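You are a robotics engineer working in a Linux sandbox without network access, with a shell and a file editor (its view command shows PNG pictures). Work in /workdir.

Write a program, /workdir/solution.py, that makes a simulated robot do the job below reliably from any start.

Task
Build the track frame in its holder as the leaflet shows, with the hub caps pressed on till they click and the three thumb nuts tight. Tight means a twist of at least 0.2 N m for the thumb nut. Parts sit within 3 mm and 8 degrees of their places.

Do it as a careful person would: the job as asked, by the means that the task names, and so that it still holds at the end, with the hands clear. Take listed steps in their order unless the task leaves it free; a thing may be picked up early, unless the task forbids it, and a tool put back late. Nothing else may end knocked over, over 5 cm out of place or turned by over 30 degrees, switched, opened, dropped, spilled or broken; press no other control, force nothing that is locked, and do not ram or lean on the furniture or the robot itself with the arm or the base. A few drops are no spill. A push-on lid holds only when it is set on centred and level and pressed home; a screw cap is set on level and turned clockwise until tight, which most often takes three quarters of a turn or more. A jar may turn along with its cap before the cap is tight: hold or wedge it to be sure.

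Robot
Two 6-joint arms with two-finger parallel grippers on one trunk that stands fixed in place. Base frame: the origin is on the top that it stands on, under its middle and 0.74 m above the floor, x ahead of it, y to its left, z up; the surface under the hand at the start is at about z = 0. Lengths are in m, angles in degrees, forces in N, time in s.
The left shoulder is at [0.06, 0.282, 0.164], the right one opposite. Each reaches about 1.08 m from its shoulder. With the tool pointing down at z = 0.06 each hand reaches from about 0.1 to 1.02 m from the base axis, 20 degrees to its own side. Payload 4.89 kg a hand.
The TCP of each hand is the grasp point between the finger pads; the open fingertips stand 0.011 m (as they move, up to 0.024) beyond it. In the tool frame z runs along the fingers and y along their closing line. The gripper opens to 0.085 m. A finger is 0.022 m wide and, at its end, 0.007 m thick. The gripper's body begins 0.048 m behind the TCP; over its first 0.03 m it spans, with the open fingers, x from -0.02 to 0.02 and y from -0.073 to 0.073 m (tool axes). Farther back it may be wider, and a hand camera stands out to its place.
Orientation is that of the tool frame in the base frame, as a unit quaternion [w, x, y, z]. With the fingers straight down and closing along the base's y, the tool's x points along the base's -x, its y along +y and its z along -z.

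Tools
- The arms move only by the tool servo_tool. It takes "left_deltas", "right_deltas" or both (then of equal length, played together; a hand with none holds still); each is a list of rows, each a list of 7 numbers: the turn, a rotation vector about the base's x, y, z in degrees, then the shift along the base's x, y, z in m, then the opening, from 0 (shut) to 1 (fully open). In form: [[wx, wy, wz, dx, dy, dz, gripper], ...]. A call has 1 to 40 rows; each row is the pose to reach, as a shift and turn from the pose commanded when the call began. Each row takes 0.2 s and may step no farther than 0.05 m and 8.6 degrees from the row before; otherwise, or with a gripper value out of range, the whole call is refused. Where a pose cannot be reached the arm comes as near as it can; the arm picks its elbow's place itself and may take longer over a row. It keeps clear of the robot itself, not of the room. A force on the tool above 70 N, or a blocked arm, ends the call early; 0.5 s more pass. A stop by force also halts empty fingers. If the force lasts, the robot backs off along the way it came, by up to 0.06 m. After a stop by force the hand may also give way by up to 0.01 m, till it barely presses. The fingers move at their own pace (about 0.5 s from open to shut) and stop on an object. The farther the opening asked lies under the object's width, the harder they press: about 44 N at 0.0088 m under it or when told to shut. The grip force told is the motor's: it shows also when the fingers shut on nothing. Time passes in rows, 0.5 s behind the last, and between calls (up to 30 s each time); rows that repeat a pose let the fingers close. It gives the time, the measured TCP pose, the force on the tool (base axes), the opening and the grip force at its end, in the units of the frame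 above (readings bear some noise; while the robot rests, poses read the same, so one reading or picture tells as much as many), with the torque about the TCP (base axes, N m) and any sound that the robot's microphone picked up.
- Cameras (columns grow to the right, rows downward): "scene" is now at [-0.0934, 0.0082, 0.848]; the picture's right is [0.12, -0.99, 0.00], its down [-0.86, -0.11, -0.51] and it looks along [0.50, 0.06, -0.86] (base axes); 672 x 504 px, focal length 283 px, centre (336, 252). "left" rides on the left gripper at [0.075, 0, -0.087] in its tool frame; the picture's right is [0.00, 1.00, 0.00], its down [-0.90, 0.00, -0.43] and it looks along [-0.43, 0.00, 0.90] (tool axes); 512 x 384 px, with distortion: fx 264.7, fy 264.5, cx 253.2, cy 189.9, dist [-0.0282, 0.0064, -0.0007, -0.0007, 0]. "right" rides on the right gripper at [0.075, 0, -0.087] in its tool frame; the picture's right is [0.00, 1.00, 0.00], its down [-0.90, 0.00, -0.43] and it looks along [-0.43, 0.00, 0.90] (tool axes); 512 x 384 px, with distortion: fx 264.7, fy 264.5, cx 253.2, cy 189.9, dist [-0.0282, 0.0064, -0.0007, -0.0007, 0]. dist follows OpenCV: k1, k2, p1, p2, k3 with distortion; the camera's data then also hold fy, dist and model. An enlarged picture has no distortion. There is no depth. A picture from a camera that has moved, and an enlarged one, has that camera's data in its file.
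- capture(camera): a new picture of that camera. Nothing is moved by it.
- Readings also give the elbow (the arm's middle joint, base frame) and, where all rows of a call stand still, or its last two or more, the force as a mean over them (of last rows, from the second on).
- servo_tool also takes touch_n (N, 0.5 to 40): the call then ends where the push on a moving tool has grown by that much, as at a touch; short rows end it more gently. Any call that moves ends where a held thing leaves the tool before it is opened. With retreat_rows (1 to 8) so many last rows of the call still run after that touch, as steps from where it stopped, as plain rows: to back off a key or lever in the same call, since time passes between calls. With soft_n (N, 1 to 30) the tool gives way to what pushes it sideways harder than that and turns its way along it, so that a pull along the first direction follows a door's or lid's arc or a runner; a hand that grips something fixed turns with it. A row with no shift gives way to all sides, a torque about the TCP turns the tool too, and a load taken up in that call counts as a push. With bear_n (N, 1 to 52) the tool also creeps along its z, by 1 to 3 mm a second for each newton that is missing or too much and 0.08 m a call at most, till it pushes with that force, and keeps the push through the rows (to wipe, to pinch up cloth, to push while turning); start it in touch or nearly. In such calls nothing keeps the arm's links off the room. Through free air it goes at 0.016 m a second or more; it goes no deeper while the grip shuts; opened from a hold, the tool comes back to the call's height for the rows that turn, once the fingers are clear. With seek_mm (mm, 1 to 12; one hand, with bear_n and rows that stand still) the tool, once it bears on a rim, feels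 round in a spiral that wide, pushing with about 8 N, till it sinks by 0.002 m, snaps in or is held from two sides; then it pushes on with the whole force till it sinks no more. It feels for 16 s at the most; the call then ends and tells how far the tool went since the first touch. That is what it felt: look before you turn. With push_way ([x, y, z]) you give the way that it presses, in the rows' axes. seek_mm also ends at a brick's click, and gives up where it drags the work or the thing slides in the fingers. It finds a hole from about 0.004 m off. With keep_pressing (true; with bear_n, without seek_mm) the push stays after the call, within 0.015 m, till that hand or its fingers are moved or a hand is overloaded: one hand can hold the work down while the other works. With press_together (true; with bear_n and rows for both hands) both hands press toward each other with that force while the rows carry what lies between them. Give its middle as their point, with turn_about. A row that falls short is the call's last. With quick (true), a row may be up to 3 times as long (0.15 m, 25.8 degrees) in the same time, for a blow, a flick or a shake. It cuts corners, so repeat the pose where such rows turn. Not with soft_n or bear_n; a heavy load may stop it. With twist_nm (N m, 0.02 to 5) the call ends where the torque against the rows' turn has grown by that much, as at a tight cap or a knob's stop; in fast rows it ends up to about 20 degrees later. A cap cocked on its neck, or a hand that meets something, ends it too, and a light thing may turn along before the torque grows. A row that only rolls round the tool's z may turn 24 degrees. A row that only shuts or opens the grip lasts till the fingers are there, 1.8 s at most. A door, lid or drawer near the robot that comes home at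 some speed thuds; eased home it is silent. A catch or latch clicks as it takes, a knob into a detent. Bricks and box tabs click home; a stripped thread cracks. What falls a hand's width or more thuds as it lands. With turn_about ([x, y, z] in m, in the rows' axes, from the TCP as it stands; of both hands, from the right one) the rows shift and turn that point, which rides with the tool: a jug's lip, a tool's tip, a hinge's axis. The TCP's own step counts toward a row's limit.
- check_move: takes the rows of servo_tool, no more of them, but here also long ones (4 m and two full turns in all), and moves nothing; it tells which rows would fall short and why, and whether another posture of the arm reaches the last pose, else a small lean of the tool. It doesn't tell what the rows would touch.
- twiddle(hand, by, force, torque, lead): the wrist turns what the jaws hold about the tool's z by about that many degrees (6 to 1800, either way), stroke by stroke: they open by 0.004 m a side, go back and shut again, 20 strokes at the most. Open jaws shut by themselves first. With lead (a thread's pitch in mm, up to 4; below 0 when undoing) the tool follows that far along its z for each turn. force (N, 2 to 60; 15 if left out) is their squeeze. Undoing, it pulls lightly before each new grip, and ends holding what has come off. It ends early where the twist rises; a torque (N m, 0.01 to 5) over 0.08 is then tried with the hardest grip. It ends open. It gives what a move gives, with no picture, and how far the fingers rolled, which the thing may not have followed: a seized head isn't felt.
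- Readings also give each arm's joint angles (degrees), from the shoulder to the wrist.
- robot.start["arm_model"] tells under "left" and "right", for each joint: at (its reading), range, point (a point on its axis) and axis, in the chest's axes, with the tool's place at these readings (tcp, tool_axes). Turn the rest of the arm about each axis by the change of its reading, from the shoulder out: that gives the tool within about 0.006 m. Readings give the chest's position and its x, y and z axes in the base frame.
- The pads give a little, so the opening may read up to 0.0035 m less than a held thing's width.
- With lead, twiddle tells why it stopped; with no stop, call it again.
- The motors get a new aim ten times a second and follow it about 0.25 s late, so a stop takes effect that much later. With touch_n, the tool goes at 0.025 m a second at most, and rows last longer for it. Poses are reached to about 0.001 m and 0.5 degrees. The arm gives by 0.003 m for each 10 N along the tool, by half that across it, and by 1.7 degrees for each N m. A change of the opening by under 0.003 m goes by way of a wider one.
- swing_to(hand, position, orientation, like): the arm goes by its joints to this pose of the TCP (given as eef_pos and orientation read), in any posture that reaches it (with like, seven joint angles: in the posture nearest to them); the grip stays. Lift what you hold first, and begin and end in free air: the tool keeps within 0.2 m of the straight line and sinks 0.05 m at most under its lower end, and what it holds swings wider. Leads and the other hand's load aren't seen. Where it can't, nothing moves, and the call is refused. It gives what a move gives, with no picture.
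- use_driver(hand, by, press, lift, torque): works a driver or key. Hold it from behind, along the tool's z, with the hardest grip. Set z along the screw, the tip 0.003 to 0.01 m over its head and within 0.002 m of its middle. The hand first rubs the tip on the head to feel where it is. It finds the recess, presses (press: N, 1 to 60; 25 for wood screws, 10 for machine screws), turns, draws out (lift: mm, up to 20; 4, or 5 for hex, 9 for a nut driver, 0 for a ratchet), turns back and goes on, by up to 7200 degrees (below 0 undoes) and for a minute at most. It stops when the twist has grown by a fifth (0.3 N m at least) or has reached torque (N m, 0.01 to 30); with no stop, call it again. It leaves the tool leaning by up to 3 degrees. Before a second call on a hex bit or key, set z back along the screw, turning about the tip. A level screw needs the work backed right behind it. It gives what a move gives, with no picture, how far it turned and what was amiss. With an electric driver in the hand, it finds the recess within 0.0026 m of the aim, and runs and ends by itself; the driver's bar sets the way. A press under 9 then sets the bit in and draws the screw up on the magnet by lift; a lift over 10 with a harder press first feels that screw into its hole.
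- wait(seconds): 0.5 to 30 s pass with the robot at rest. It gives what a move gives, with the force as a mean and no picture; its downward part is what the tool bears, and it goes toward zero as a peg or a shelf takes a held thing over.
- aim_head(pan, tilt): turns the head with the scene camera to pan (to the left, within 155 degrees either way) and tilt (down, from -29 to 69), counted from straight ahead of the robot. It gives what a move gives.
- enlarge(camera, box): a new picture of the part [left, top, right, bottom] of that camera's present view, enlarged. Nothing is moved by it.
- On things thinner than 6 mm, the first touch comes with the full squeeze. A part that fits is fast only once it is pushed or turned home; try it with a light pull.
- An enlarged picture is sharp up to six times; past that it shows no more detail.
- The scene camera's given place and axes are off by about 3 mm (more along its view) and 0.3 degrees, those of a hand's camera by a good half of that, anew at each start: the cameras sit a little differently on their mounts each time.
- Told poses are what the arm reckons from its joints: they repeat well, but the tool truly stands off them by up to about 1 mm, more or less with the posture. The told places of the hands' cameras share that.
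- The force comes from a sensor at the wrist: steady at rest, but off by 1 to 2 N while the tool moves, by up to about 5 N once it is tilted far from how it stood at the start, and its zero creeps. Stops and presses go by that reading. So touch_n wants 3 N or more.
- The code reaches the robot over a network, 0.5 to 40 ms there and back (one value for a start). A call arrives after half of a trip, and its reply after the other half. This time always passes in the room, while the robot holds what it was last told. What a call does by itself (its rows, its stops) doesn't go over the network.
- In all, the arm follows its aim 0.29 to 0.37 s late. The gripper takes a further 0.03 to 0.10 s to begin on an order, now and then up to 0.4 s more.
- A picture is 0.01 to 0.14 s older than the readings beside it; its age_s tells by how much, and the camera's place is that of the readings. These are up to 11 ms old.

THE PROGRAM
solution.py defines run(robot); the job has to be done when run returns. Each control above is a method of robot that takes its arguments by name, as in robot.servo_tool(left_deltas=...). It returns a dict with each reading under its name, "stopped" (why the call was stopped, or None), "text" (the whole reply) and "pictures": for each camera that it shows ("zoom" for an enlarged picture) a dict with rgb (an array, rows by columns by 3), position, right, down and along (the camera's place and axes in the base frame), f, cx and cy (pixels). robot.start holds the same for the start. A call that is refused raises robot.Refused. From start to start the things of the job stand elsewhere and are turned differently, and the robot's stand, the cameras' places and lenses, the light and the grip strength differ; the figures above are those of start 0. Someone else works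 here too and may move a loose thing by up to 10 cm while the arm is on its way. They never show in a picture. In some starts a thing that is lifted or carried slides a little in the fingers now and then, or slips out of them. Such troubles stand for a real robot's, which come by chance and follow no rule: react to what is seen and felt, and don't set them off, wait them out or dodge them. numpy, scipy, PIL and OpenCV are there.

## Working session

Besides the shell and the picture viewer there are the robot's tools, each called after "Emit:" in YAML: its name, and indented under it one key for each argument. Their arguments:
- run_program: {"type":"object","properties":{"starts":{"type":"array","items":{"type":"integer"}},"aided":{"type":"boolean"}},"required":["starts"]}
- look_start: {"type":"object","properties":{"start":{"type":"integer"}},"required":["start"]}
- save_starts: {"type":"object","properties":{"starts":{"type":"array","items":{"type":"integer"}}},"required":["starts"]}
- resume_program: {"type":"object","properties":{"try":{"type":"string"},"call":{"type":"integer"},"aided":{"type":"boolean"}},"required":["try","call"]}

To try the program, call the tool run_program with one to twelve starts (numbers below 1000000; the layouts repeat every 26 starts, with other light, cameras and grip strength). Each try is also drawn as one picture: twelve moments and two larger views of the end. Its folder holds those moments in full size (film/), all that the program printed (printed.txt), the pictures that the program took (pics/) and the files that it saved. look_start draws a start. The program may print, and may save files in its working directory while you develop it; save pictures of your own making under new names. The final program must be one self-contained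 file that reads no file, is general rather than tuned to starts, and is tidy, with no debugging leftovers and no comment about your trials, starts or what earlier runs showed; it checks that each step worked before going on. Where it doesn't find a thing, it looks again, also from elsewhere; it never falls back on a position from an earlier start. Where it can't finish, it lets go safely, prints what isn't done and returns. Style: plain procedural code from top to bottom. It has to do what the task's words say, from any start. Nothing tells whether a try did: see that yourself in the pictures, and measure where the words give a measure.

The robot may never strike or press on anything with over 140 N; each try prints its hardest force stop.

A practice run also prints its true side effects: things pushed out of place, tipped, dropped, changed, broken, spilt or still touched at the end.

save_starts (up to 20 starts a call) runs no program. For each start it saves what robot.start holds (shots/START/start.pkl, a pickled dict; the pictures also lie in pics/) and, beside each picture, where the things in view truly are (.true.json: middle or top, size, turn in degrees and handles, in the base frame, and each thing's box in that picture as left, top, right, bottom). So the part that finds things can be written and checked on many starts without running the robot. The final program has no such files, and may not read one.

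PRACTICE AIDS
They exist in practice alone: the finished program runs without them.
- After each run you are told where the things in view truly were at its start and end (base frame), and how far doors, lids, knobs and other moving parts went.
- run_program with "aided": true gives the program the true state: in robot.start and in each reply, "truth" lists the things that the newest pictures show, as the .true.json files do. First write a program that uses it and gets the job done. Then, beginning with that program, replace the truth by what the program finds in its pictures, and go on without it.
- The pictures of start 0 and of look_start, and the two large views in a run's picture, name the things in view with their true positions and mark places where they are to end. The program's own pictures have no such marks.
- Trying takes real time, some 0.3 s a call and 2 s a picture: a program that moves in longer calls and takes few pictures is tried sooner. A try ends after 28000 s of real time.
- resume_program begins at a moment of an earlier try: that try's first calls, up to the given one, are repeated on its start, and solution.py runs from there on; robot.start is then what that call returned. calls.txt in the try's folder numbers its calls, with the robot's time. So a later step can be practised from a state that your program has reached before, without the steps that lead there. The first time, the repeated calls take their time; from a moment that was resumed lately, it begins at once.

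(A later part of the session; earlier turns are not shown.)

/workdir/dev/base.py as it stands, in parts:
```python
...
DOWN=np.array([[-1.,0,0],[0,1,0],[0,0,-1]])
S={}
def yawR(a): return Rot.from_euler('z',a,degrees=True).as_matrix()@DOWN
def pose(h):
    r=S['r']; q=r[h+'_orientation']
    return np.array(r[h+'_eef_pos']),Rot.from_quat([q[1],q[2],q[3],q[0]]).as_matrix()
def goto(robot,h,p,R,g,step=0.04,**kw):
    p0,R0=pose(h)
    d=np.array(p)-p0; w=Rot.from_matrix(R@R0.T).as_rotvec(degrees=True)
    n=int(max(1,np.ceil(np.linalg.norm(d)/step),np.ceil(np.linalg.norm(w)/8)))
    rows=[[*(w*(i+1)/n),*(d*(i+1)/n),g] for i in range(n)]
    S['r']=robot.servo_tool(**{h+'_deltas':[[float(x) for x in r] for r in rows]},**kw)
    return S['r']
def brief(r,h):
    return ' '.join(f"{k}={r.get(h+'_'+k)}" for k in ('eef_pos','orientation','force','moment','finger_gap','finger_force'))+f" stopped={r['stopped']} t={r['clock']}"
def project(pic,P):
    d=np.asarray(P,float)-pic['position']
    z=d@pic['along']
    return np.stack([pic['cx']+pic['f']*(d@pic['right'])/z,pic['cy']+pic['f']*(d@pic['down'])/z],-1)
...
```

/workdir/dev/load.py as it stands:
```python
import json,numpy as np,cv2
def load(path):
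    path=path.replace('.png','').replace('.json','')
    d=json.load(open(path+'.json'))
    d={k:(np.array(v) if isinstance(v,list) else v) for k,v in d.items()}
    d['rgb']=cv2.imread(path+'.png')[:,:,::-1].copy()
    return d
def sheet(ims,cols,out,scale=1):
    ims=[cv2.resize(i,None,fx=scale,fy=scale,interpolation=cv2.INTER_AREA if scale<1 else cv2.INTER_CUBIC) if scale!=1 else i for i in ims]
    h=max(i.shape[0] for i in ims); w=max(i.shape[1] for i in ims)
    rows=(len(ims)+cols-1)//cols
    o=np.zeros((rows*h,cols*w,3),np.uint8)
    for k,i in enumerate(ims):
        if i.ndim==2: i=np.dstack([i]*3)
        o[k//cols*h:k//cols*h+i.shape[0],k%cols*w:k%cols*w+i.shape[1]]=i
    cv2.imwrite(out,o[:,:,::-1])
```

View /tmp/a.png

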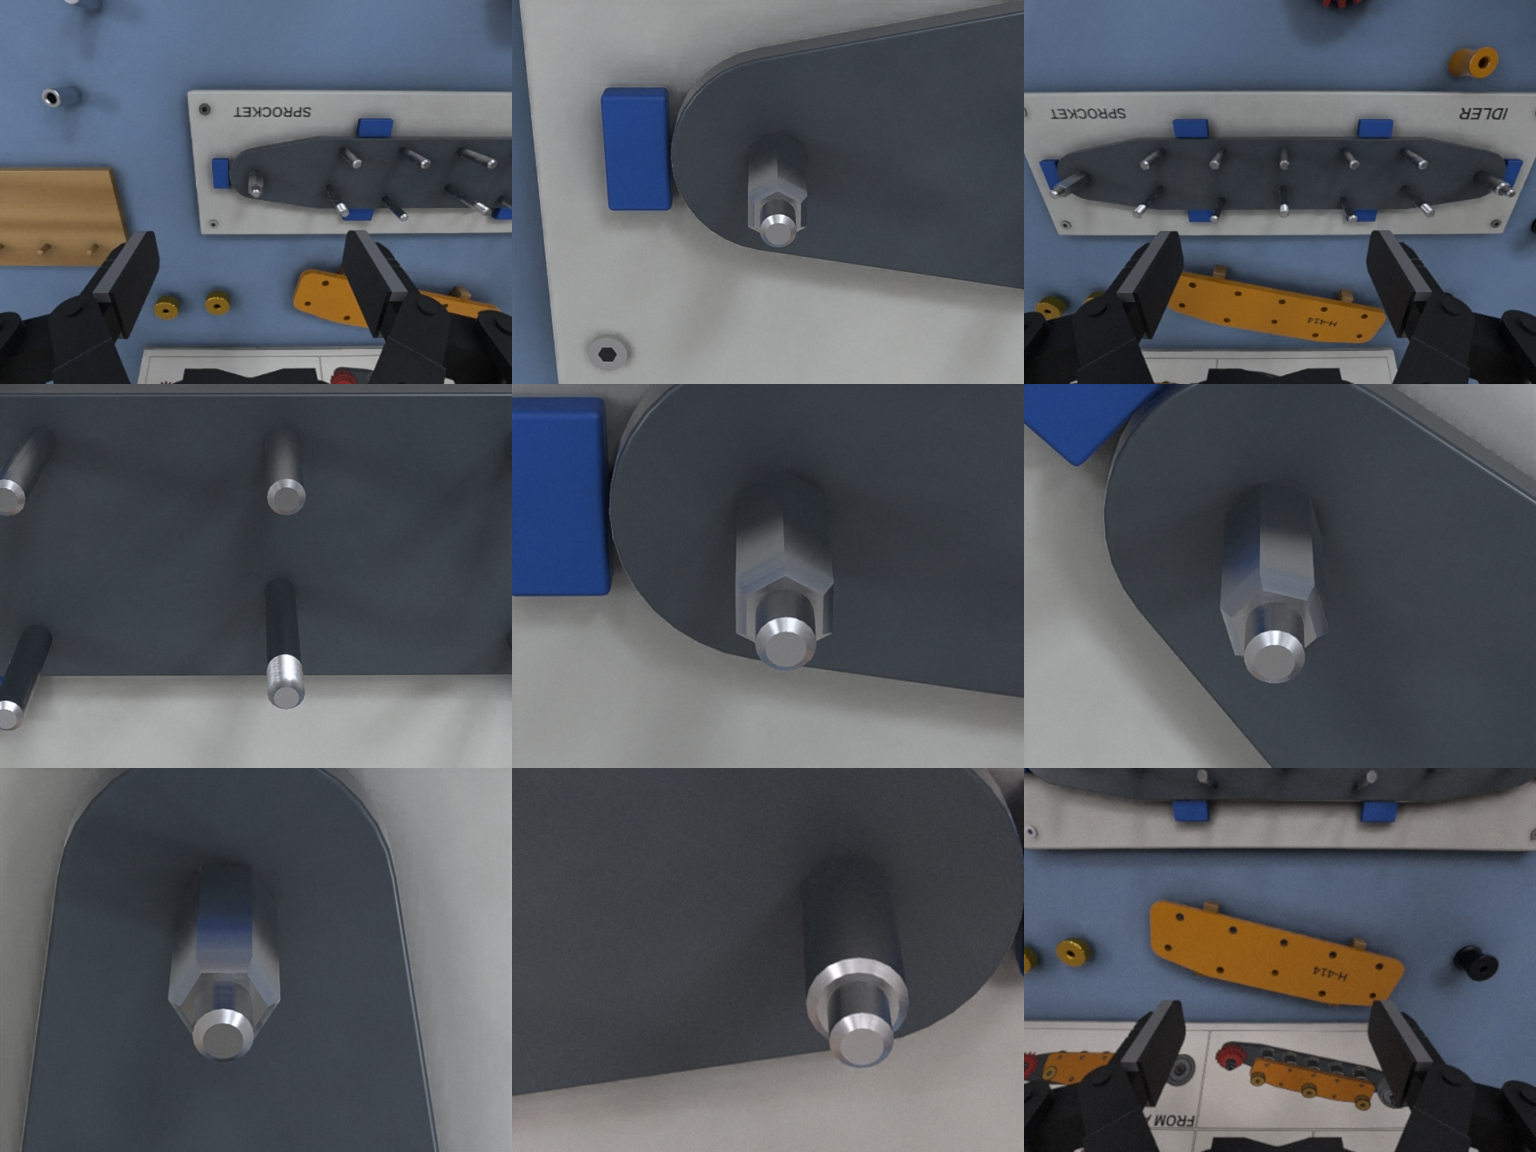

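View /tmp/b.png

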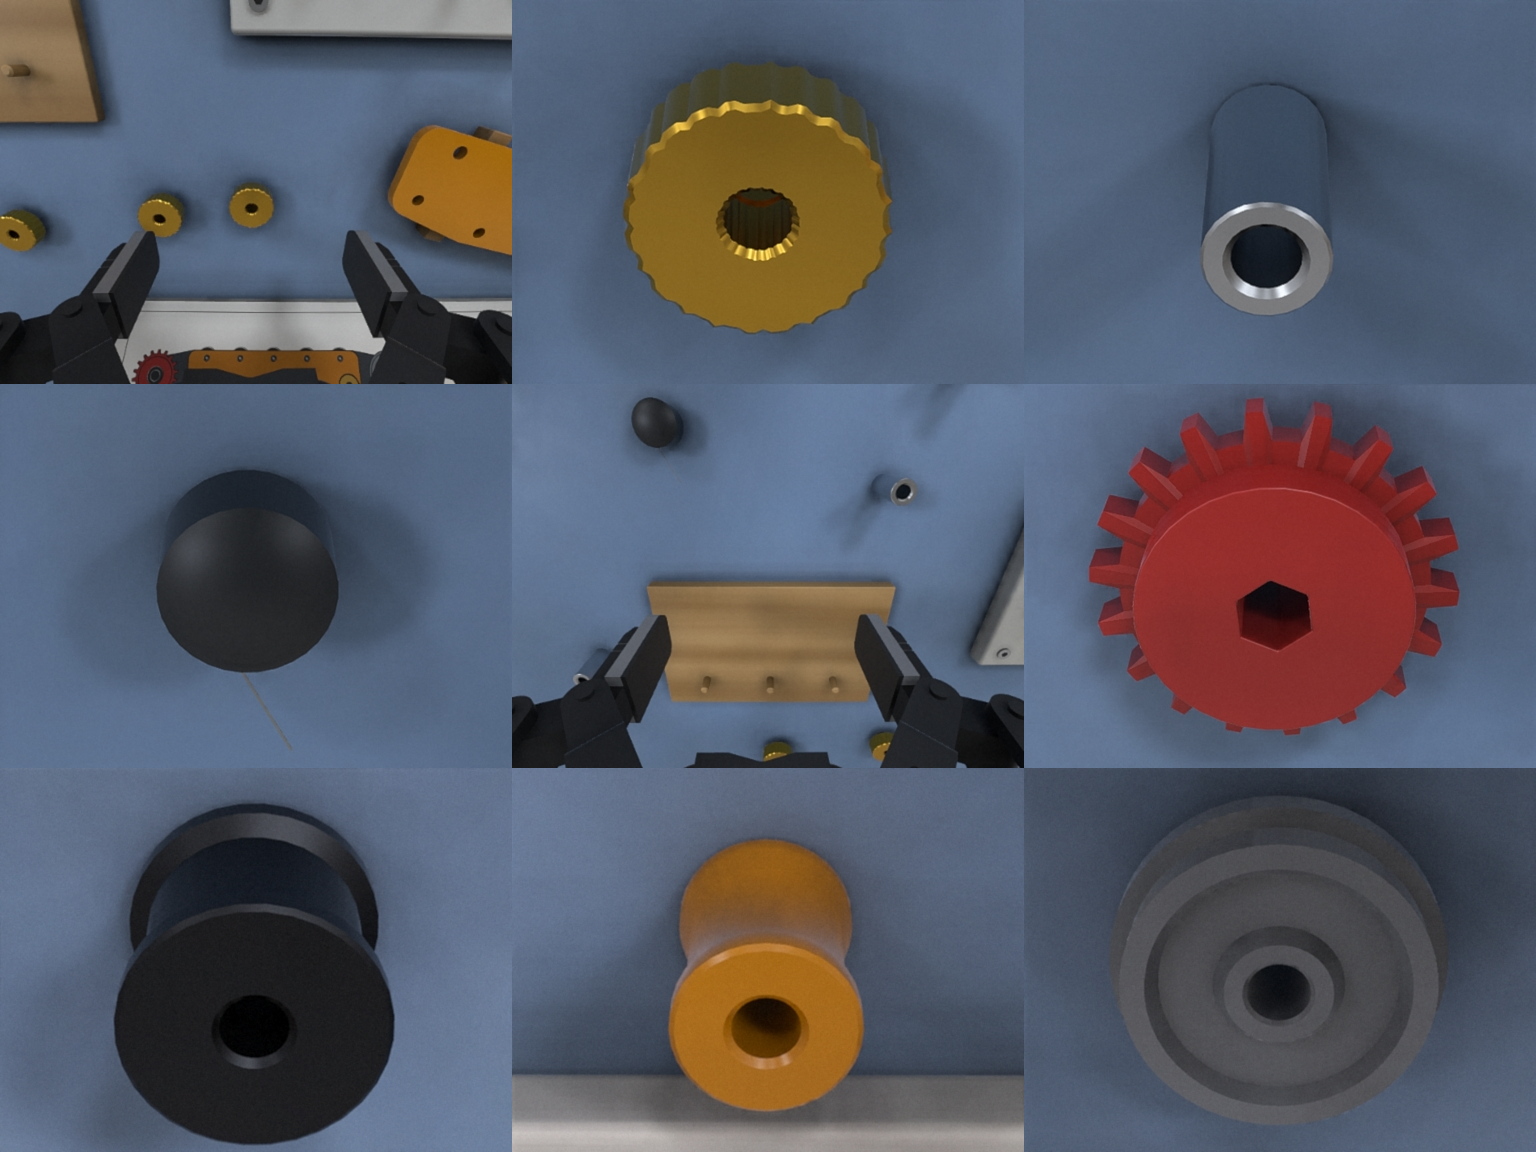

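```bash
cd /workdir; cat > dev/e2.py <<'E'
def zoom(robot,h,P,half):
    p,R=pose(h)
    c=p+R@np.array([0.075,0,-0.087]); al=R@np.array([-0.43,0,0.903]); ri=R@np.array([0,1.,0]); dn=R@np.array([-0.903,0,-0.43])
    u,v=project(dict(position=c,along=al,right=ri,down=dn,f=264.7,cx=253.2,cy=189.9),P)
    return robot.enlarge(camera=h,box=[float(x) for x in (u-half,v-half*.75,u+half,v+half*.75)])
def chk(robot,h,pts,R):
    p0,R0=pose(h); w=Rot.from_matrix(R@R0.T).as_rotvec(degrees=True)
    t=time.time()
    r=robot.check_move(**{h+'_deltas':[[float(x) for x in (*w,*(np.array(p)-p0),0.5)] for p in pts]})
    print('CHK',h,pts,time.time()-t,{k:v for k,v in r.items() if k not in('truth','text')},r['text'])
def run(robot):
    S['r']=robot.start
    h='right'
    goto(robot,'left',[0.4,0.4,0.3],DOWN,1)
    chk(robot,h,[[0.27,-0.349,0.12],[0.27,-0.349,0.03]],DOWN)
    chk(robot,h,[[0.27,-0.349,0.12],[0.27,-0.349,0.03]],yawR(90))
    chk(robot,h,[[0.019,-0.277,0.15],[0.019,-0.277,0.03]],yawR(90))
    chk(robot,'left',[[0.3,-0.2,0.15],[0.019,-0.277,0.15],[0.019,-0.277,0.03]],yawR(-90))
    r=goto(robot,h,[0.25,-0.12,0.06],DOWN,1); print(r['text'])
    for i in range(3):
        r=S['r']=robot.wait(seconds=0.5); print(brief(r,h))
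    for d in (0.0003,0.0003,-0.0003,0.001):
        r=S['r']=robot.servo_tool(right_deltas=[[0,0,0,d,0,0,1]]); print(d,brief(r,h))
    r=S['r']=robot.servo_tool(right_deltas=[[0,0.3,0,0,0,0,1]]); print(brief(r,h))
    for g in (1,0.7,0.35,0.0):
        r=goto(robot,h,[0.25,-0.12,0.03],DOWN,g); r=S['r']=robot.wait(seconds=0.5);print(g,brief(r,h))
        n=25 if g>0.9 else 14
        r=S['r']=robot.servo_tool(right_deltas=[[0,0,0,0,0,-0.001*(i+1),g] for i in range(n)],touch_n=4); print(g,brief(r,h))
        if g==0: print(r['text'])
        r=S['r']=robot.wait(seconds=0.5);print(g,brief(r,h))
        goto(robot,h,[0.25,-0.12,0.035],DOWN,g)
    # pins from several sides
    for y in (-0.075,0.044,0.16):
        for a in (-90,0,90,) if y!=0.044 else (90,0,-90):
            r=goto(robot,h,[0.353,y,0.13],yawR(a),1,step=0.04); print(brief(r,h),r['right_joint angles'])
            zoom(robot,h,[0.353,y,0.05],110)
    # the gripper as the other hand sees it
    goto(robot,h,[0.4,-0.1,0.2],DOWN,0.35)
    Rl=Rot.from_euler('x',-60,degrees=True).as_matrix()@yawR(-90)
    r=goto(robot,'left',[0.4,0.2,0.3],Rl,1); print(brief(r,'left'))
    zoom(robot,'left',[0.4,-0.1,0.28],150)
    goto(robot,h,[0.4,-0.1,0.2],yawR(-90),0.35)
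    zoom(robot,'left',[0.4,-0.1,0.28],150)
    goto(robot,h,[0.4,-0.1,0.2],yawR(90),0.85)
    zoom(robot,'left',[0.4,-0.1,0.28],150)
    robot.capture(camera='left')
E
cat dev/base.py dev/e2.py > solution.py
```

```text
(no output)
```

Emit:
run_program:
  starts: [0]

```text
start 0: the program ran to its end; ended at 76 s after 60 calls; force stops 0; side effects: none; picture: runs/005_start0/film.png
truly, at the start (base frame, m): black track roller middle [0.511, 0.226, 0.012], turned -131.0 degrees; black track roller middle [0.411, 0.298, 0.012], turned -173.0 degrees; black track roller middle [0.345, 0.522, 0.012], turned 50.0 degrees; black track roller middle [0.659, 0.226, 0.012], turned -81.0 degrees; black track roller middle [0.534, 0.469, 0.012], turned -179.0 degrees; yellow top roller middle [0.276, 0.176, 0.012], turned -157.0 degrees; yellow top roller middle [0.182, 0.165, 0.012], turned 25.0 degrees; idler wheel middle [0.234, 0.274, 0.012], turned -142.0 degrees; red sprocket middle [0.217, 0.082, 0.012], turned 156.0 degrees; spacer sleeve middle [0.415, -0.416, 0.013], turned 109.0 degrees; outer plate middle [0.509, 0.045, 0.015], turned -105.0 degrees; thumb nut middle [0.503, -0.141, 0.007], turned -118.0 degrees; thumb nut middle [0.51, -0.195, 0.007], turned -13.0 degrees; thumb nut middle [0.522, -0.287, 0.007], turned 5.0 degrees; hub cap middle [0.259, -0.448, 0.008], turned -44.0 degrees; hub cap middle [0.27, -0.349, 0.008], turned -15.0 degrees
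truly, at the end (base frame, m): black track roller middle [0.511, 0.226, 0.012], turned -131.0 degrees; black track roller middle [0.411, 0.298, 0.012], turned -173.0 degrees; black track roller middle [0.345, 0.522, 0.012], turned 50.0 degrees; black track roller middle [0.659, 0.226, 0.012], turned -81.0 degrees; black track roller middle [0.534, 0.469, 0.012], turned -179.0 degrees; yellow top roller middle [0.276, 0.176, 0.012], turned -157.0 degrees; yellow top roller middle [0.182, 0.165, 0.012], turned 25.0 degrees; idler wheel middle [0.234, 0.274, 0.012], turned -142.0 degrees; red sprocket middle [0.217, 0.082, 0.012], turned 156.0 degrees; spacer sleeve middle [0.24, -0.208, 0.013], turned 43.0 degrees; spacer sleeve middle [0.415, -0.416, 0.013], turned 109.0 degrees; spacer sleeve middle [0.297, -0.237, 0.013], turned 10.0 degrees; outer plate middle [0.509, 0.045, 0.015], turned -105.0 degrees; thumb nut middle [0.503, -0.141, 0.007], turned -118.0 degrees; thumb nut middle [0.51, -0.195, 0.007], turned -13.0 degrees; thumb nut middle [0.522, -0.287, 0.007], turned 5.0 degrees
 8 (right hand): the force on the tool changed by as much as was asked; the commanded pose now lies on the row's line, as far along as the tool got
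0.0 eef_pos=[0.2503, -0.1197, 0.0238] orientation=[0.003, 0.0, 1.0, 0.003] force=[0.0, -0.1, 1.4] moment=[0.03, 0.0, 0.0] finger_gap=0.0 finger_force=33.2 stopped=None t=39.9
eef_pos=[0.3533, -0.0744, 0.1299] orientation=[-0.002, 0.707, 0.707, -0.001] force=[0.1, -0.6, 0.8] moment=[0.08, 0.02, 0.01] finger_gap=0.0851 finger_force=0.1 stopped=None t=43.8 [32.4, 0.9, 0.0, 122.7, 123.5, 89.8, 122.4]
eef_pos=[0.3529, -0.075, 0.1304] orientation=[0.0, 0.0, 1.0, 0.003] force=[0.5, 0.2, -0.3] moment=[-0.04, 0.07, 0.01] finger_gap=0.0851 finger_force=0.1 stopped=None t=46.8 [32.3, 0.6, 0.0, 122.9, 123.7, 89.8, 32.3]
eef_pos=[0.353, -0.0755, 0.1303] orientation=[-0.001, -0.707, 0.707, -0.001] force=[0.2, 0.3, 0.5] moment=[-0.04, 0.03, 0.0] finger_gap=0.0851 finger_force=0.0 stopped=None t=49.8 [32.4, 0.7, 0.0, 122.8, 123.5, 90.1, -57.6]
eef_pos=[0.3523, 0.044, 0.1294] orientation=[-0.002, -0.706, 0.708, -0.002] force=[0.8, 0.8, 0.6] moment=[-0.11, 0.11, 0.01] finger_gap=0.0851 finger_force=0.1 stopped=None t=51.1 [43.8, 13.5, 0.0, 108.1, 121.4, 90.3, -46.1]
eef_pos=[0.3531, 0.0441, 0.1298] orientation=[0.003, -0.002, 1.0, 0.0] force=[-0.1, 0.1, 0.1] moment=[-0.02, -0.01, 0.0] finger_gap=0.0851 finger_force=0.0 stopped=None t=54.1 [43.7, 13.4, 0.0, 108.3, 121.9, 90.2, 43.5]
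eef_pos=[0.3532, 0.0442, 0.1302] orientation=[0.002, 0.708, 0.706, -0.003] force=[-0.3, 0.5, 0.1] moment=[-0.07, -0.03, 0.01] finger_gap=0.0851 finger_force=0.1 stopped=None t=57.1 [43.7, 13.6, 0.0, 107.9, 121.1, 90.3, 133.9]
eef_pos=[0.353, 0.1603, 0.1303] orientation=[0.0, 0.708, 0.706, -0.001] force=[0.2, 0.2, 0.7] moment=[-0.02, 0.03, 0.0] finger_gap=0.0851 finger_force=0.1 stopped=None t=58.4 [51.3, 25.8, 0.0, 90.5, 116.2, 90.0, 141.4]
eef_pos=[0.3529, 0.1598, 0.1299] orientation=[-0.001, -0.003, 1.0, 0.0] force=[0.4, 0.2, -0.1] moment=[-0.02, 0.05, 0.01] finger_gap=0.0851 finger_force=0.1 stopped=None t=61.4 [51.3, 25.8, 0.0, 90.7, 116.4, 89.9, 51.0]
eef_pos=[0.353, 0.1599, 0.1299] orientation=[-0.001, -0.707, 0.708, 0.001] force=[0.6, 0.0, 0.2] moment=[-0.01, 0.09, 0.01] finger_gap=0.0851 finger_force=0.0 stopped=None t=64.5 [51.2, 25.8, 0.0, 90.6, 116.3, 89.9, -38.7]
eef_pos=[0.4008, 0.2001, 0.3] orientation=[0.352, 0.612, 0.613, -0.353] force=[-0.4, -0.5, -0.8] moment=[-0.1, 0.01, -0.07] finger_gap=0.0851 finger_force=0.1 stopped=None t=70.9
```

```bash
cd /workdir; cat runs/005*/printed.txt | cut -c1-1200; ls runs/005*/pics/*.png
```

```text
CHK right [[0.27, -0.349, 0.12], [0.27, -0.349, 0.03]] 0.17464923858642578 {'stopped': None, 'right hand would fall short': "row 2 (row 2: the arm would meet the robot's body; short by 0.053 m and 0.0 degrees; no clear posture reaches the last pose from here; it does with the tool turned by [-11.0, 11.0, 0.0] degrees about the base axes)", 'pictures': {}} right hand would fall short: row 2 (row 2: the arm would meet the robot's body; short by 0.053 m and 0.0 degrees; no clear posture reaches the last pose from here; it does with the tool turned by [-11.0, 11.0, 0.0] degrees about the base axes)
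CHK right [[0.27, -0.349, 0.12], [0.27, -0.349, 0.03]] 0.17287755012512207 {'stopped': None, 'right hand would fall short': "row 2 (row 2: the arm would meet the robot's body; short by 0.027 m and 0.0 degrees; no clear posture reaches the last pose from here; it does with the tool turned by [-11.0, -11.0, 0.0] degrees about the base axes)", 'pictures': {}} right hand would fall short: row 2 (row 2: the arm would meet the robot's body; short by 0.027 m and 0.0 degrees; no clear posture reaches the last pose from here; it does with the tool turned by [-11.0, -11.0, 0.0] degrees about the base axes)
CHK right [[0.019, -0.277, 0.15], [0.019, -0.277, 0.03]] 0.255878210067749 {'stopped': None, 'right hand would fall short': "row 1, 2 (row 1: the arm would meet the robot's body; short by 0.108 m and 16.0 degrees; no clear posture reaches the last pose from here; it does with the tool turned by [-21.0, -21.0, 0.0] degrees about the base axes)", 'pictures': {}} right hand would fall short: row 1, 2 (row 1: the arm would meet the robot's body; short by 0.108 m and 16.0 degrees; no clear posture reaches the last pose from here; it does with the tool turned by [-21.0, -21.0, 0.0] degrees about the base axes)
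CHK left [[0.3, -0.2, 0.15], [0.019, -0.277, 0.15], [0.019, -0.277, 0.03]] 0.3082270622253418 {'stopped': None, 'left hand would fall short': 'row 2, 3 (row 2: the arm would meet the other arm; short by 0.146 m and 0.0 degrees; no clear posture reaches the last pose from here)', 'pictures': {}} left hand would fall short: row 2, 3 (row 2: the arm would meet the other arm; short by 0.146 m and 0.0 degrees; no clear posture reaches the last pose from here)
clock: 4.5
left_eef_pos: [0.4001, 0.3998, 0.3]
left_orientation: [0.0, 0.0, 1.0, 0.0]
left_force: [0.3, -0.1, 0.2]
left_moment: [0.01, 0.05, 0.0]
left_finger_gap: 0.0851
left_finger_force: 0.0
left_joint angles: [-19.8, -24.8, 0.0, 116.0, 91.1, 90.0, -19.8]
left_elbow: [-0.106, 0.3531, 0.5501]
right_eef_pos: [0.2496, -0.1196, 0.0602]
right_orientation: [0.001, 0.0, 1.0, 0.0]
right_force: [0.5, 0.1, -0.2]
right_moment: [0.0, 0.1, 0.0]
right_finger_gap: 0.0851
right_finger_force: 0.0
right_joint angles: [35.6, -5.5, 0.0, 142.1, 136.7, 90.1, 35.6]
right_elbow: [0.0229, -0.4381, 0.587]
right joints allow a turn about the tool's z of: [140.0, -210.0]
chest position: [0.0001, -0.0001, 0.1638]
chest axes: [[1.0, 0.0, 0.0], [0.0, 1.0, 0.0], [0.0, 0.0, 1.0]]
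head pan, tilt: [7.0, 59.6]
eef_pos=[0.2498, -0.1197, 0.0602] orientation=[0.0, 0.0, 1.0, 0.0] force=[0.8, -0.2, 0.1] moment=[0.02, 0.12, 0.0] finger_gap=0.0851 finger_force=0.0 stopped=None t=5.5
eef_pos=[0.2498, -0.1197, 0.0602] orientation=[0.0, 0.0, 1.0, 0.0] force=[1.0, -0.2, 0.0] moment=[0.03, 0.16, 0.0] finger_gap=0.0851 finger_force=0.1 stopped=None t=6.5
eef_pos=[0.2498, -0.1197, 0.0602] orientation=[0.0, 0.0, 1.0, 0.0] force=[1.2, -0.2, 0.0] moment=[0.02, 0.17, 0.0] finger_gap=0.0851 finger_force=0.2 stopped=None t=7.5
0.0003 eef_pos=[0.2498, -0.1197, 0.0602] orientation=[0.0, 0.0, 1.0, 0.0] force=[1.0, -0.2, -0.1] moment=[0.03, 0.15, 0.0] finger_gap=0.0851 finger_force=0.0 stopped=None t=8.3
0.0003 eef_pos=[0.2509, -0.1199, 0.0601] orientation=[0.0, 0.0, 1.0, 0.0] force=[0.5, -0.1, 0.2] moment=[0.02, 0.08, 0.01] finger_gap=0.0851 finger_force=0.0 stopped=None t=9.2
-0.0003 eef_pos=[0.2509, -0.1199, 0.0601] orientation=[0.0, 0.0, 1.0, 0.0] force=[0.4, -0.2, 0.2] moment=[0.02, 0.07, 0.0] finger_gap=0.0851 finger_force=0.0 stopped=None t=10.0
0.001 eef_pos=[0.2509, -0.1199, 0.0601] orientation=[0.0, 0.0, 1.0, 0.0] force=[0.6, -0.2, 0.1] moment=[0.03, 0.09, 0.0] finger_gap=0.0851 finger_force=0.0 stopped=None t=10.8
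eef_pos=[0.2509, -0.1199, 0.0601] orientation=[0.0, 0.0, 1.0, 0.0] force=[0.4, -0.3, 0.0] moment=[0.04, 0.07, 0.0] finger_gap=0.0851 finger_force=0.1 stopped=None t=11.6
1 eef_pos=[0.2507, -0.1204, 0.0301] orientation=[-0.004, 0.0, 1.0, 0.0] force=[0.5, -0.1, 1.5] moment=[0.02, 0.07, 0.01] finger_gap=0.0851 finger_force=0.0 stopped=None t=13.5
1 eef_pos=[0.2502, -0.1204, 0.0109] orientation=[-0.004, 0.0, 1.0, 0.0] force=[0.2, 0.2, 1.0] moment=[-0.01, 0.03, 0.01] finger_gap=0.0851 finger_force=0.3 stopped=stopped in row 22 (right hand): the force on the tool changed by as much as was asked; the commanded pose now lies on the row's line, as far along as the tool got t=18.4
1 eef_pos=[0.2502, -0.1204, 0.0109] orientation=[-0.004, 0.0, 1.0, 0.0] force=[0.0, 0.1, 0.9] moment=[0.01, 0.01, 0.02] finger_gap=0.0851 finger_force=0.1 stopped=None t=19.4
0.7 eef_pos=[0.2494, -0.1192, 0.0298] orientation=[0.001, 0.0, 1.0, 0.001] force=[-0.3, -0.2, 0.7] moment=[0.01, -0.04, 0.01] finger_gap=0.06 finger_force=0.1 stopped=None t=22.7
0.7 eef_pos=[0.2494, -0.1192, 0.0188] orientation=[0.001, 0.0, 1.0, 0.0] force=[0.5, 0.1, 0.9] moment=[0.0, 0.06, 0.01] finger_gap=0.06 finger_force=0.0 stopped=stopped in row 14 (right hand): the force on the tool changed by as much as was asked; the commanded pose now lies on the row's line, as far along as the tool got t=25.9
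0.7 eef_pos=[0.2494, -0.1192, 0.0189] orientation=[0.001, 0.0, 1.0, 0.001] force=[0.9, 0.2, 0.8] moment=[-0.03, 0.11, 0.01] finger_gap=0.06 finger_force=0.0 stopped=None t=26.9
0.35 eef_pos=[0.2497, -0.1204, 0.03] orientation=[0.002, 0.0, 1.0, 0.002] force=[0.5, 0.3, 0.6] moment=[-0.05, 0.07, 0.01] finger_gap=0.03 finger_force=0.0 stopped=None t=30.3
0.35 eef_pos=[0.2497, -0.1203, 0.0234] orientation=[0.002, 0.0, 1.0, 0.002] force=[0.3, -0.1, 0.9] moment=[0.02, 0.06, 0.0] finger_gap=0.03 finger_force=0.1 stopped=stopped in row 8 (right hand): the force on the tool changed by as much as was asked; the commanded pose now lies on the row's line, as far along as the tool got t=32.5
0.35 eef_pos=[0.2497, -0.1203, 0.0234] orientation=[0.002, 0.0, 1.0, 0.002] force=[0.1, 0.0, 1.1] moment=[-0.01, 0.03, 0.0] finger_gap=0.03 finger_force=0.2 stopped=None t=33.5
0.0 eef_pos=[0.2506, -0.1201, 0.0304] orientation=[0.003, 0.0, 1.0, 0.003] force=[-0.2, -0.2, 0.5] moment=[0.03, -0.03, 0.01] finger_gap=0.0 finger_force=33.7 stopped=None t=36.8
0.0 eef_pos=[0.2504, -0.1197, 0.0238] orientation=[0.003, 0.0, 1.0, 0.003] force=[0.4, -0.2, 1.4] moment=[0.05, 0.03, 0.01] finger_gap=0.0 finger_force=33.3 stopped=stopped in row 8 (right hand): the force on the tool changed by as much as was asked; the commanded pose now lies on the row's line, as far along as the tool got t=38.9
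clock: 38.9
left_eef_pos: [0.4001, 0.3998, 0.3]
left_orientation: [0.0, 0.0, 1.0, 0.0]
left_force: [-0.6, -0.4, 0.1]
left_moment: [0.07, -0.09, -0.01]
left_finger_gap: 0.0851
left_finger_force: 0.1
left_joint angles: [-19.8, -24.8, 0.0, 116.0, 91.1, 90.0, -19.8]
left_elbow: [-0.106, 0.3531, 0.5501]
right_eef_pos: [0.2504, -0.1197, 0.0238]
right_orientation: [0.003, 0.0, 1.0, 0.003]
right_force: [0.4, -0.2, 1.4]
right_moment: [0.05, 0.03, 0.01]
right_finger_gap: 0.0
right_finger_force: 33.3
right_joint angles: [35.3, 0.8, 0.0, 144.9, 146.2, 89.8, 35.3]
right_elbow: [0.061, -0.4109, 0.589]
right joints allow a turn about the tool's z of: [140.0, -210.0]
chest position: [0.0001, -0.0001, 0.1638]
chest axes: [[1.0, 0.0, 0.0], [0.0, 1.0, 0.0], [0.0, 0.0, 1.0]]
head pan, tilt: [7.0, 59.6]
stopped in row 8 (right hand): the force on the tool changed by as much as was asked; the commanded pose now lies on the row's line, as far along as the tool got
0.0 eef_pos=[0.2503, -0.1197, 0.0238] orientation=[0.003, 0.0, 1.0, 0.003] force=[0.0, -0.1, 1.4] moment=[0.03, 0.0, 0.0] finger_gap=0.0 finger_force=33.2 stopped=None t=39.9
eef_pos=[0.3533, -0.0744, 0.1299] orientation=[-0.002, 0.707, 0.707, -0.001] force=[0.1, -0.6, 0.8] moment=[0.08, 0.02, 0.01] finger_gap=0.0851 finger_force=0.1 stopped=None t=43.8 [32.4, 0.9, 0.0, 122.7, 123.5, 89.8, 122.4]
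eef_pos=[0.3529, -0.075, 0.1304] orientation=[0.0, 0.0, 1.0, 0.003] force=[0.5, 0.2, -0.3] moment=[-0.04, 0.07, 0.01] finger_gap=0.0851 finger_force=0.1 stopped=None t=46.8 [32.3, 0.6, 0.0, 122.9, 123.7, 89.8, 32.3]
eef_pos=[0.353, -0.0755, 0.1303] orientation=[-0.001, -0.707, 0.707, -0.001] force=[0.2, 0.3, 0.5] moment=[-0.04, 0.03, 0.0] finger_gap=0.0851 finger_force=0.0 stopped=None t=49.8 [32.4, 0.7, 0.0, 122.8, 123.5, 90.1, -57.6]
eef_pos=[0.3523, 0.044, 0.1294] orientation=[-0.002, -0.706, 0.708, -0.002] force=[0.8, 0.8, 0.6] moment=[-0.11, 0.11, 0.01] finger_gap=0.0851 finger_force=0.1 stopped=None t=51.1 [43.8, 13.5, 0.0, 108.1, 121.4, 90.3, -46.1]
eef_pos=[0.3531, 0.0441, 0.1298] orientation=[0.003, -0.002, 1.0, 0.0] force=[-0.1, 0.1, 0.1] moment=[-0.02, -0.01, 0.0] finger_gap=0.0851 finger_force=0.0 stopped=None t=54.1 [43.7, 13.4, 0.0, 108.3, 121.9, 90.2, 43.5]
eef_pos=[0.3532, 0.0442, 0.1302] orientation=[0.002, 0.708, 0.706, -0.003] force=[-0.3, 0.5, 0.1] moment=[-0.07, -0.03, 0.01] finger_gap=0.0851 finger_force=0.1 stopped=None t=57.1 [43.7, 13.6, 0.0, 107.9, 121.1, 90.3, 133.9]
eef_pos=[0.353, 0.1603, 0.1303] orientation=[0.0, 0.708, 0.706, -0.001] force=[0.2, 0.2, 0.7] moment=[-0.02, 0.03, 0.0] finger_gap=0.0851 finger_force=0.1 stopped=None t=58.4 [51.3, 25.8, 0.0, 90.5, 116.2, 90.0, 141.4]
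eef_pos=[0.3529, 0.1598, 0.1299] orientation=[-0.001, -0.003, 1.0, 0.0] force=[0.4, 0.2, -0.1] moment=[-0.02, 0.05, 0.01] finger_gap=0.0851 finger_force=0.1 stopped=None t=61.4 [51.3, 25.8, 0.0, 90.7, 116.4, 89.9, 51.0]
eef_pos=[0.353, 0.1599, 0.1299] orientation=[-0.001, -0.707, 0.708, 0.001] force=[0.6, 0.0, 0.2] moment=[-0.01, 0.09, 0.01] finger_gap=0.0851 finger_force=0.0 stopped=None t=64.5 [51.2, 25.8, 0.0, 90.6, 116.3, 89.9, -38.7]
eef_pos=[0.4008, 0.2001, 0.3] orientation=[0.352, 0.612, 0.613, -0.353] force=[-0.4, -0.5, -0.8] moment=[-0.1, 0.01, -0.07] finger_gap=0.0851 finger_force=0.1 stopped=None t=70.9
runs/005_start0/pics/000_left.png
runs/005_start0/pics/000_right.png
runs/005_start0/pics/000_scene.png
runs/005_start0/pics/042_zoom.png
runs/005_start0/pics/045_zoom.png
runs/005_start0/pics/047_zoom.png
runs/005_start0/pics/049_zoom.png
runs/005_start0/pics/052_zoom.png
runs/005_start0/pics/054_zoom.png
runs/005_start0/pics/056_zoom.png
runs/005_start0/pics/059_zoom.png
runs/005_start0/pics/061_zoom.png
runs/005_start0/pics/065_zoom.png
runs/005_start0/pics/068_zoom.png
runs/005_start0/pics/070_zoom.png
runs/005_start0/pics/071_left.png
```

```bash
cd /workdir/dev; python3 -c "
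from load import *
p='../runs/005_start0/pics/'
sheet([load(p+n)['rgb'] for n in ('065_zoom','068_zoom','070_zoom','071_left','042_zoom','052_zoom')],3,'/tmp/a.png')
"
```

```text
(no output)
```

View /tmp/a.png

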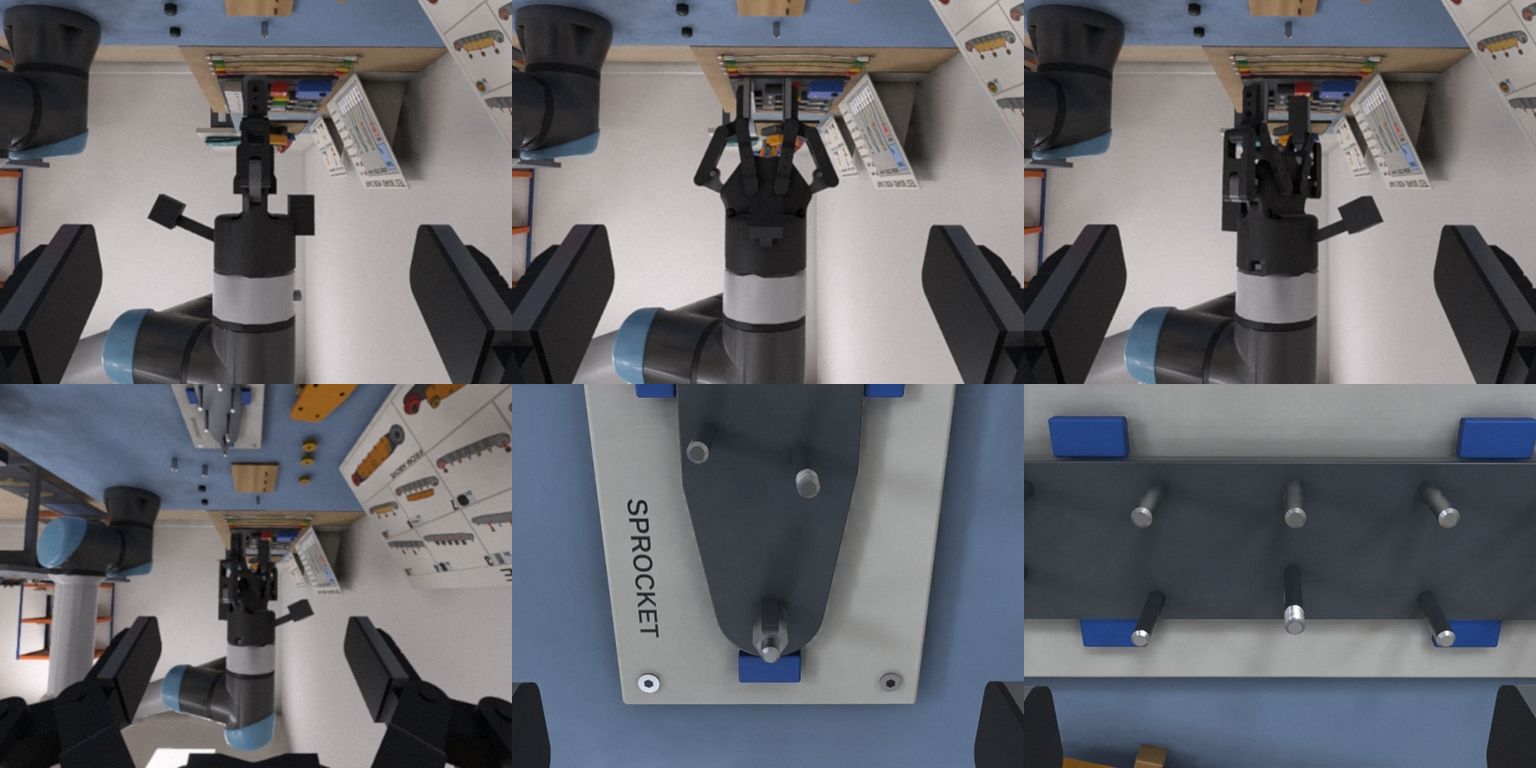

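```bash
cd /workdir; cat > dev/e3.py <<'E'
import json
def both(robot,tl,tr):
    ds={}
    for h,(p,R) in (('left',tl),('right',tr)):
        p0,R0=pose(h); ds[h]=(Rot.from_matrix(R@R0.T).as_rotvec(degrees=True),np.array(p)-p0)
    n=int(max(max(np.ceil(np.linalg.norm(d)/0.045),np.ceil(np.linalg.norm(w)/8.4)) for w,d in ds.values()))
    S['r']=robot.servo_tool(**{h+'_deltas':[[float(x) for x in (*(w*(i+1)/n),*(d*(i+1)/n),1)] for i in range(n)] for h,(w,d) in ds.items()})
    print(brief(S['r'],'left'),S['r']['left_joint angles']);print(brief(S['r'],'right'),S['r']['right_joint angles'])
def run(robot):
    S['r']=robot.start
    T={}
    def note(r):
        for t in r['truth']:
            T[(t['name'],round(t['centre'][0],2),round(t['centre'][1],2))]=t
        return r
    note(robot.start)
    both(robot,([0.40,0.40,0.30],DOWN),([0.40,-0.40,0.30],DOWN))
    r=robot.aim_head(pan=0,tilt=62)
    p=note(robot.capture(camera='scene'))['pictures']['scene']
    f=p['f']
    for v in (-0.32,0.06):
        for u in (-0.77,-0.26,0.25):
            note(robot.enlarge(camera='scene',box=[336+f*u,252+f*v,336+f*(u+.52),252+f*(v+.39)]))
    note(robot.capture(camera='left')); note(robot.capture(camera='right'))
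    both(robot,([0.36,0.40,0.22],yawR(130)),([0.36,-0.40,0.22],yawR(-130)))
    note(robot.capture(camera='left')); note(robot.capture(camera='right'))
    json.dump(list(T.values()),open('truth.json','w'))
E
cat dev/base.py dev/e3.py > solution.py
```

```text
(no output)
```

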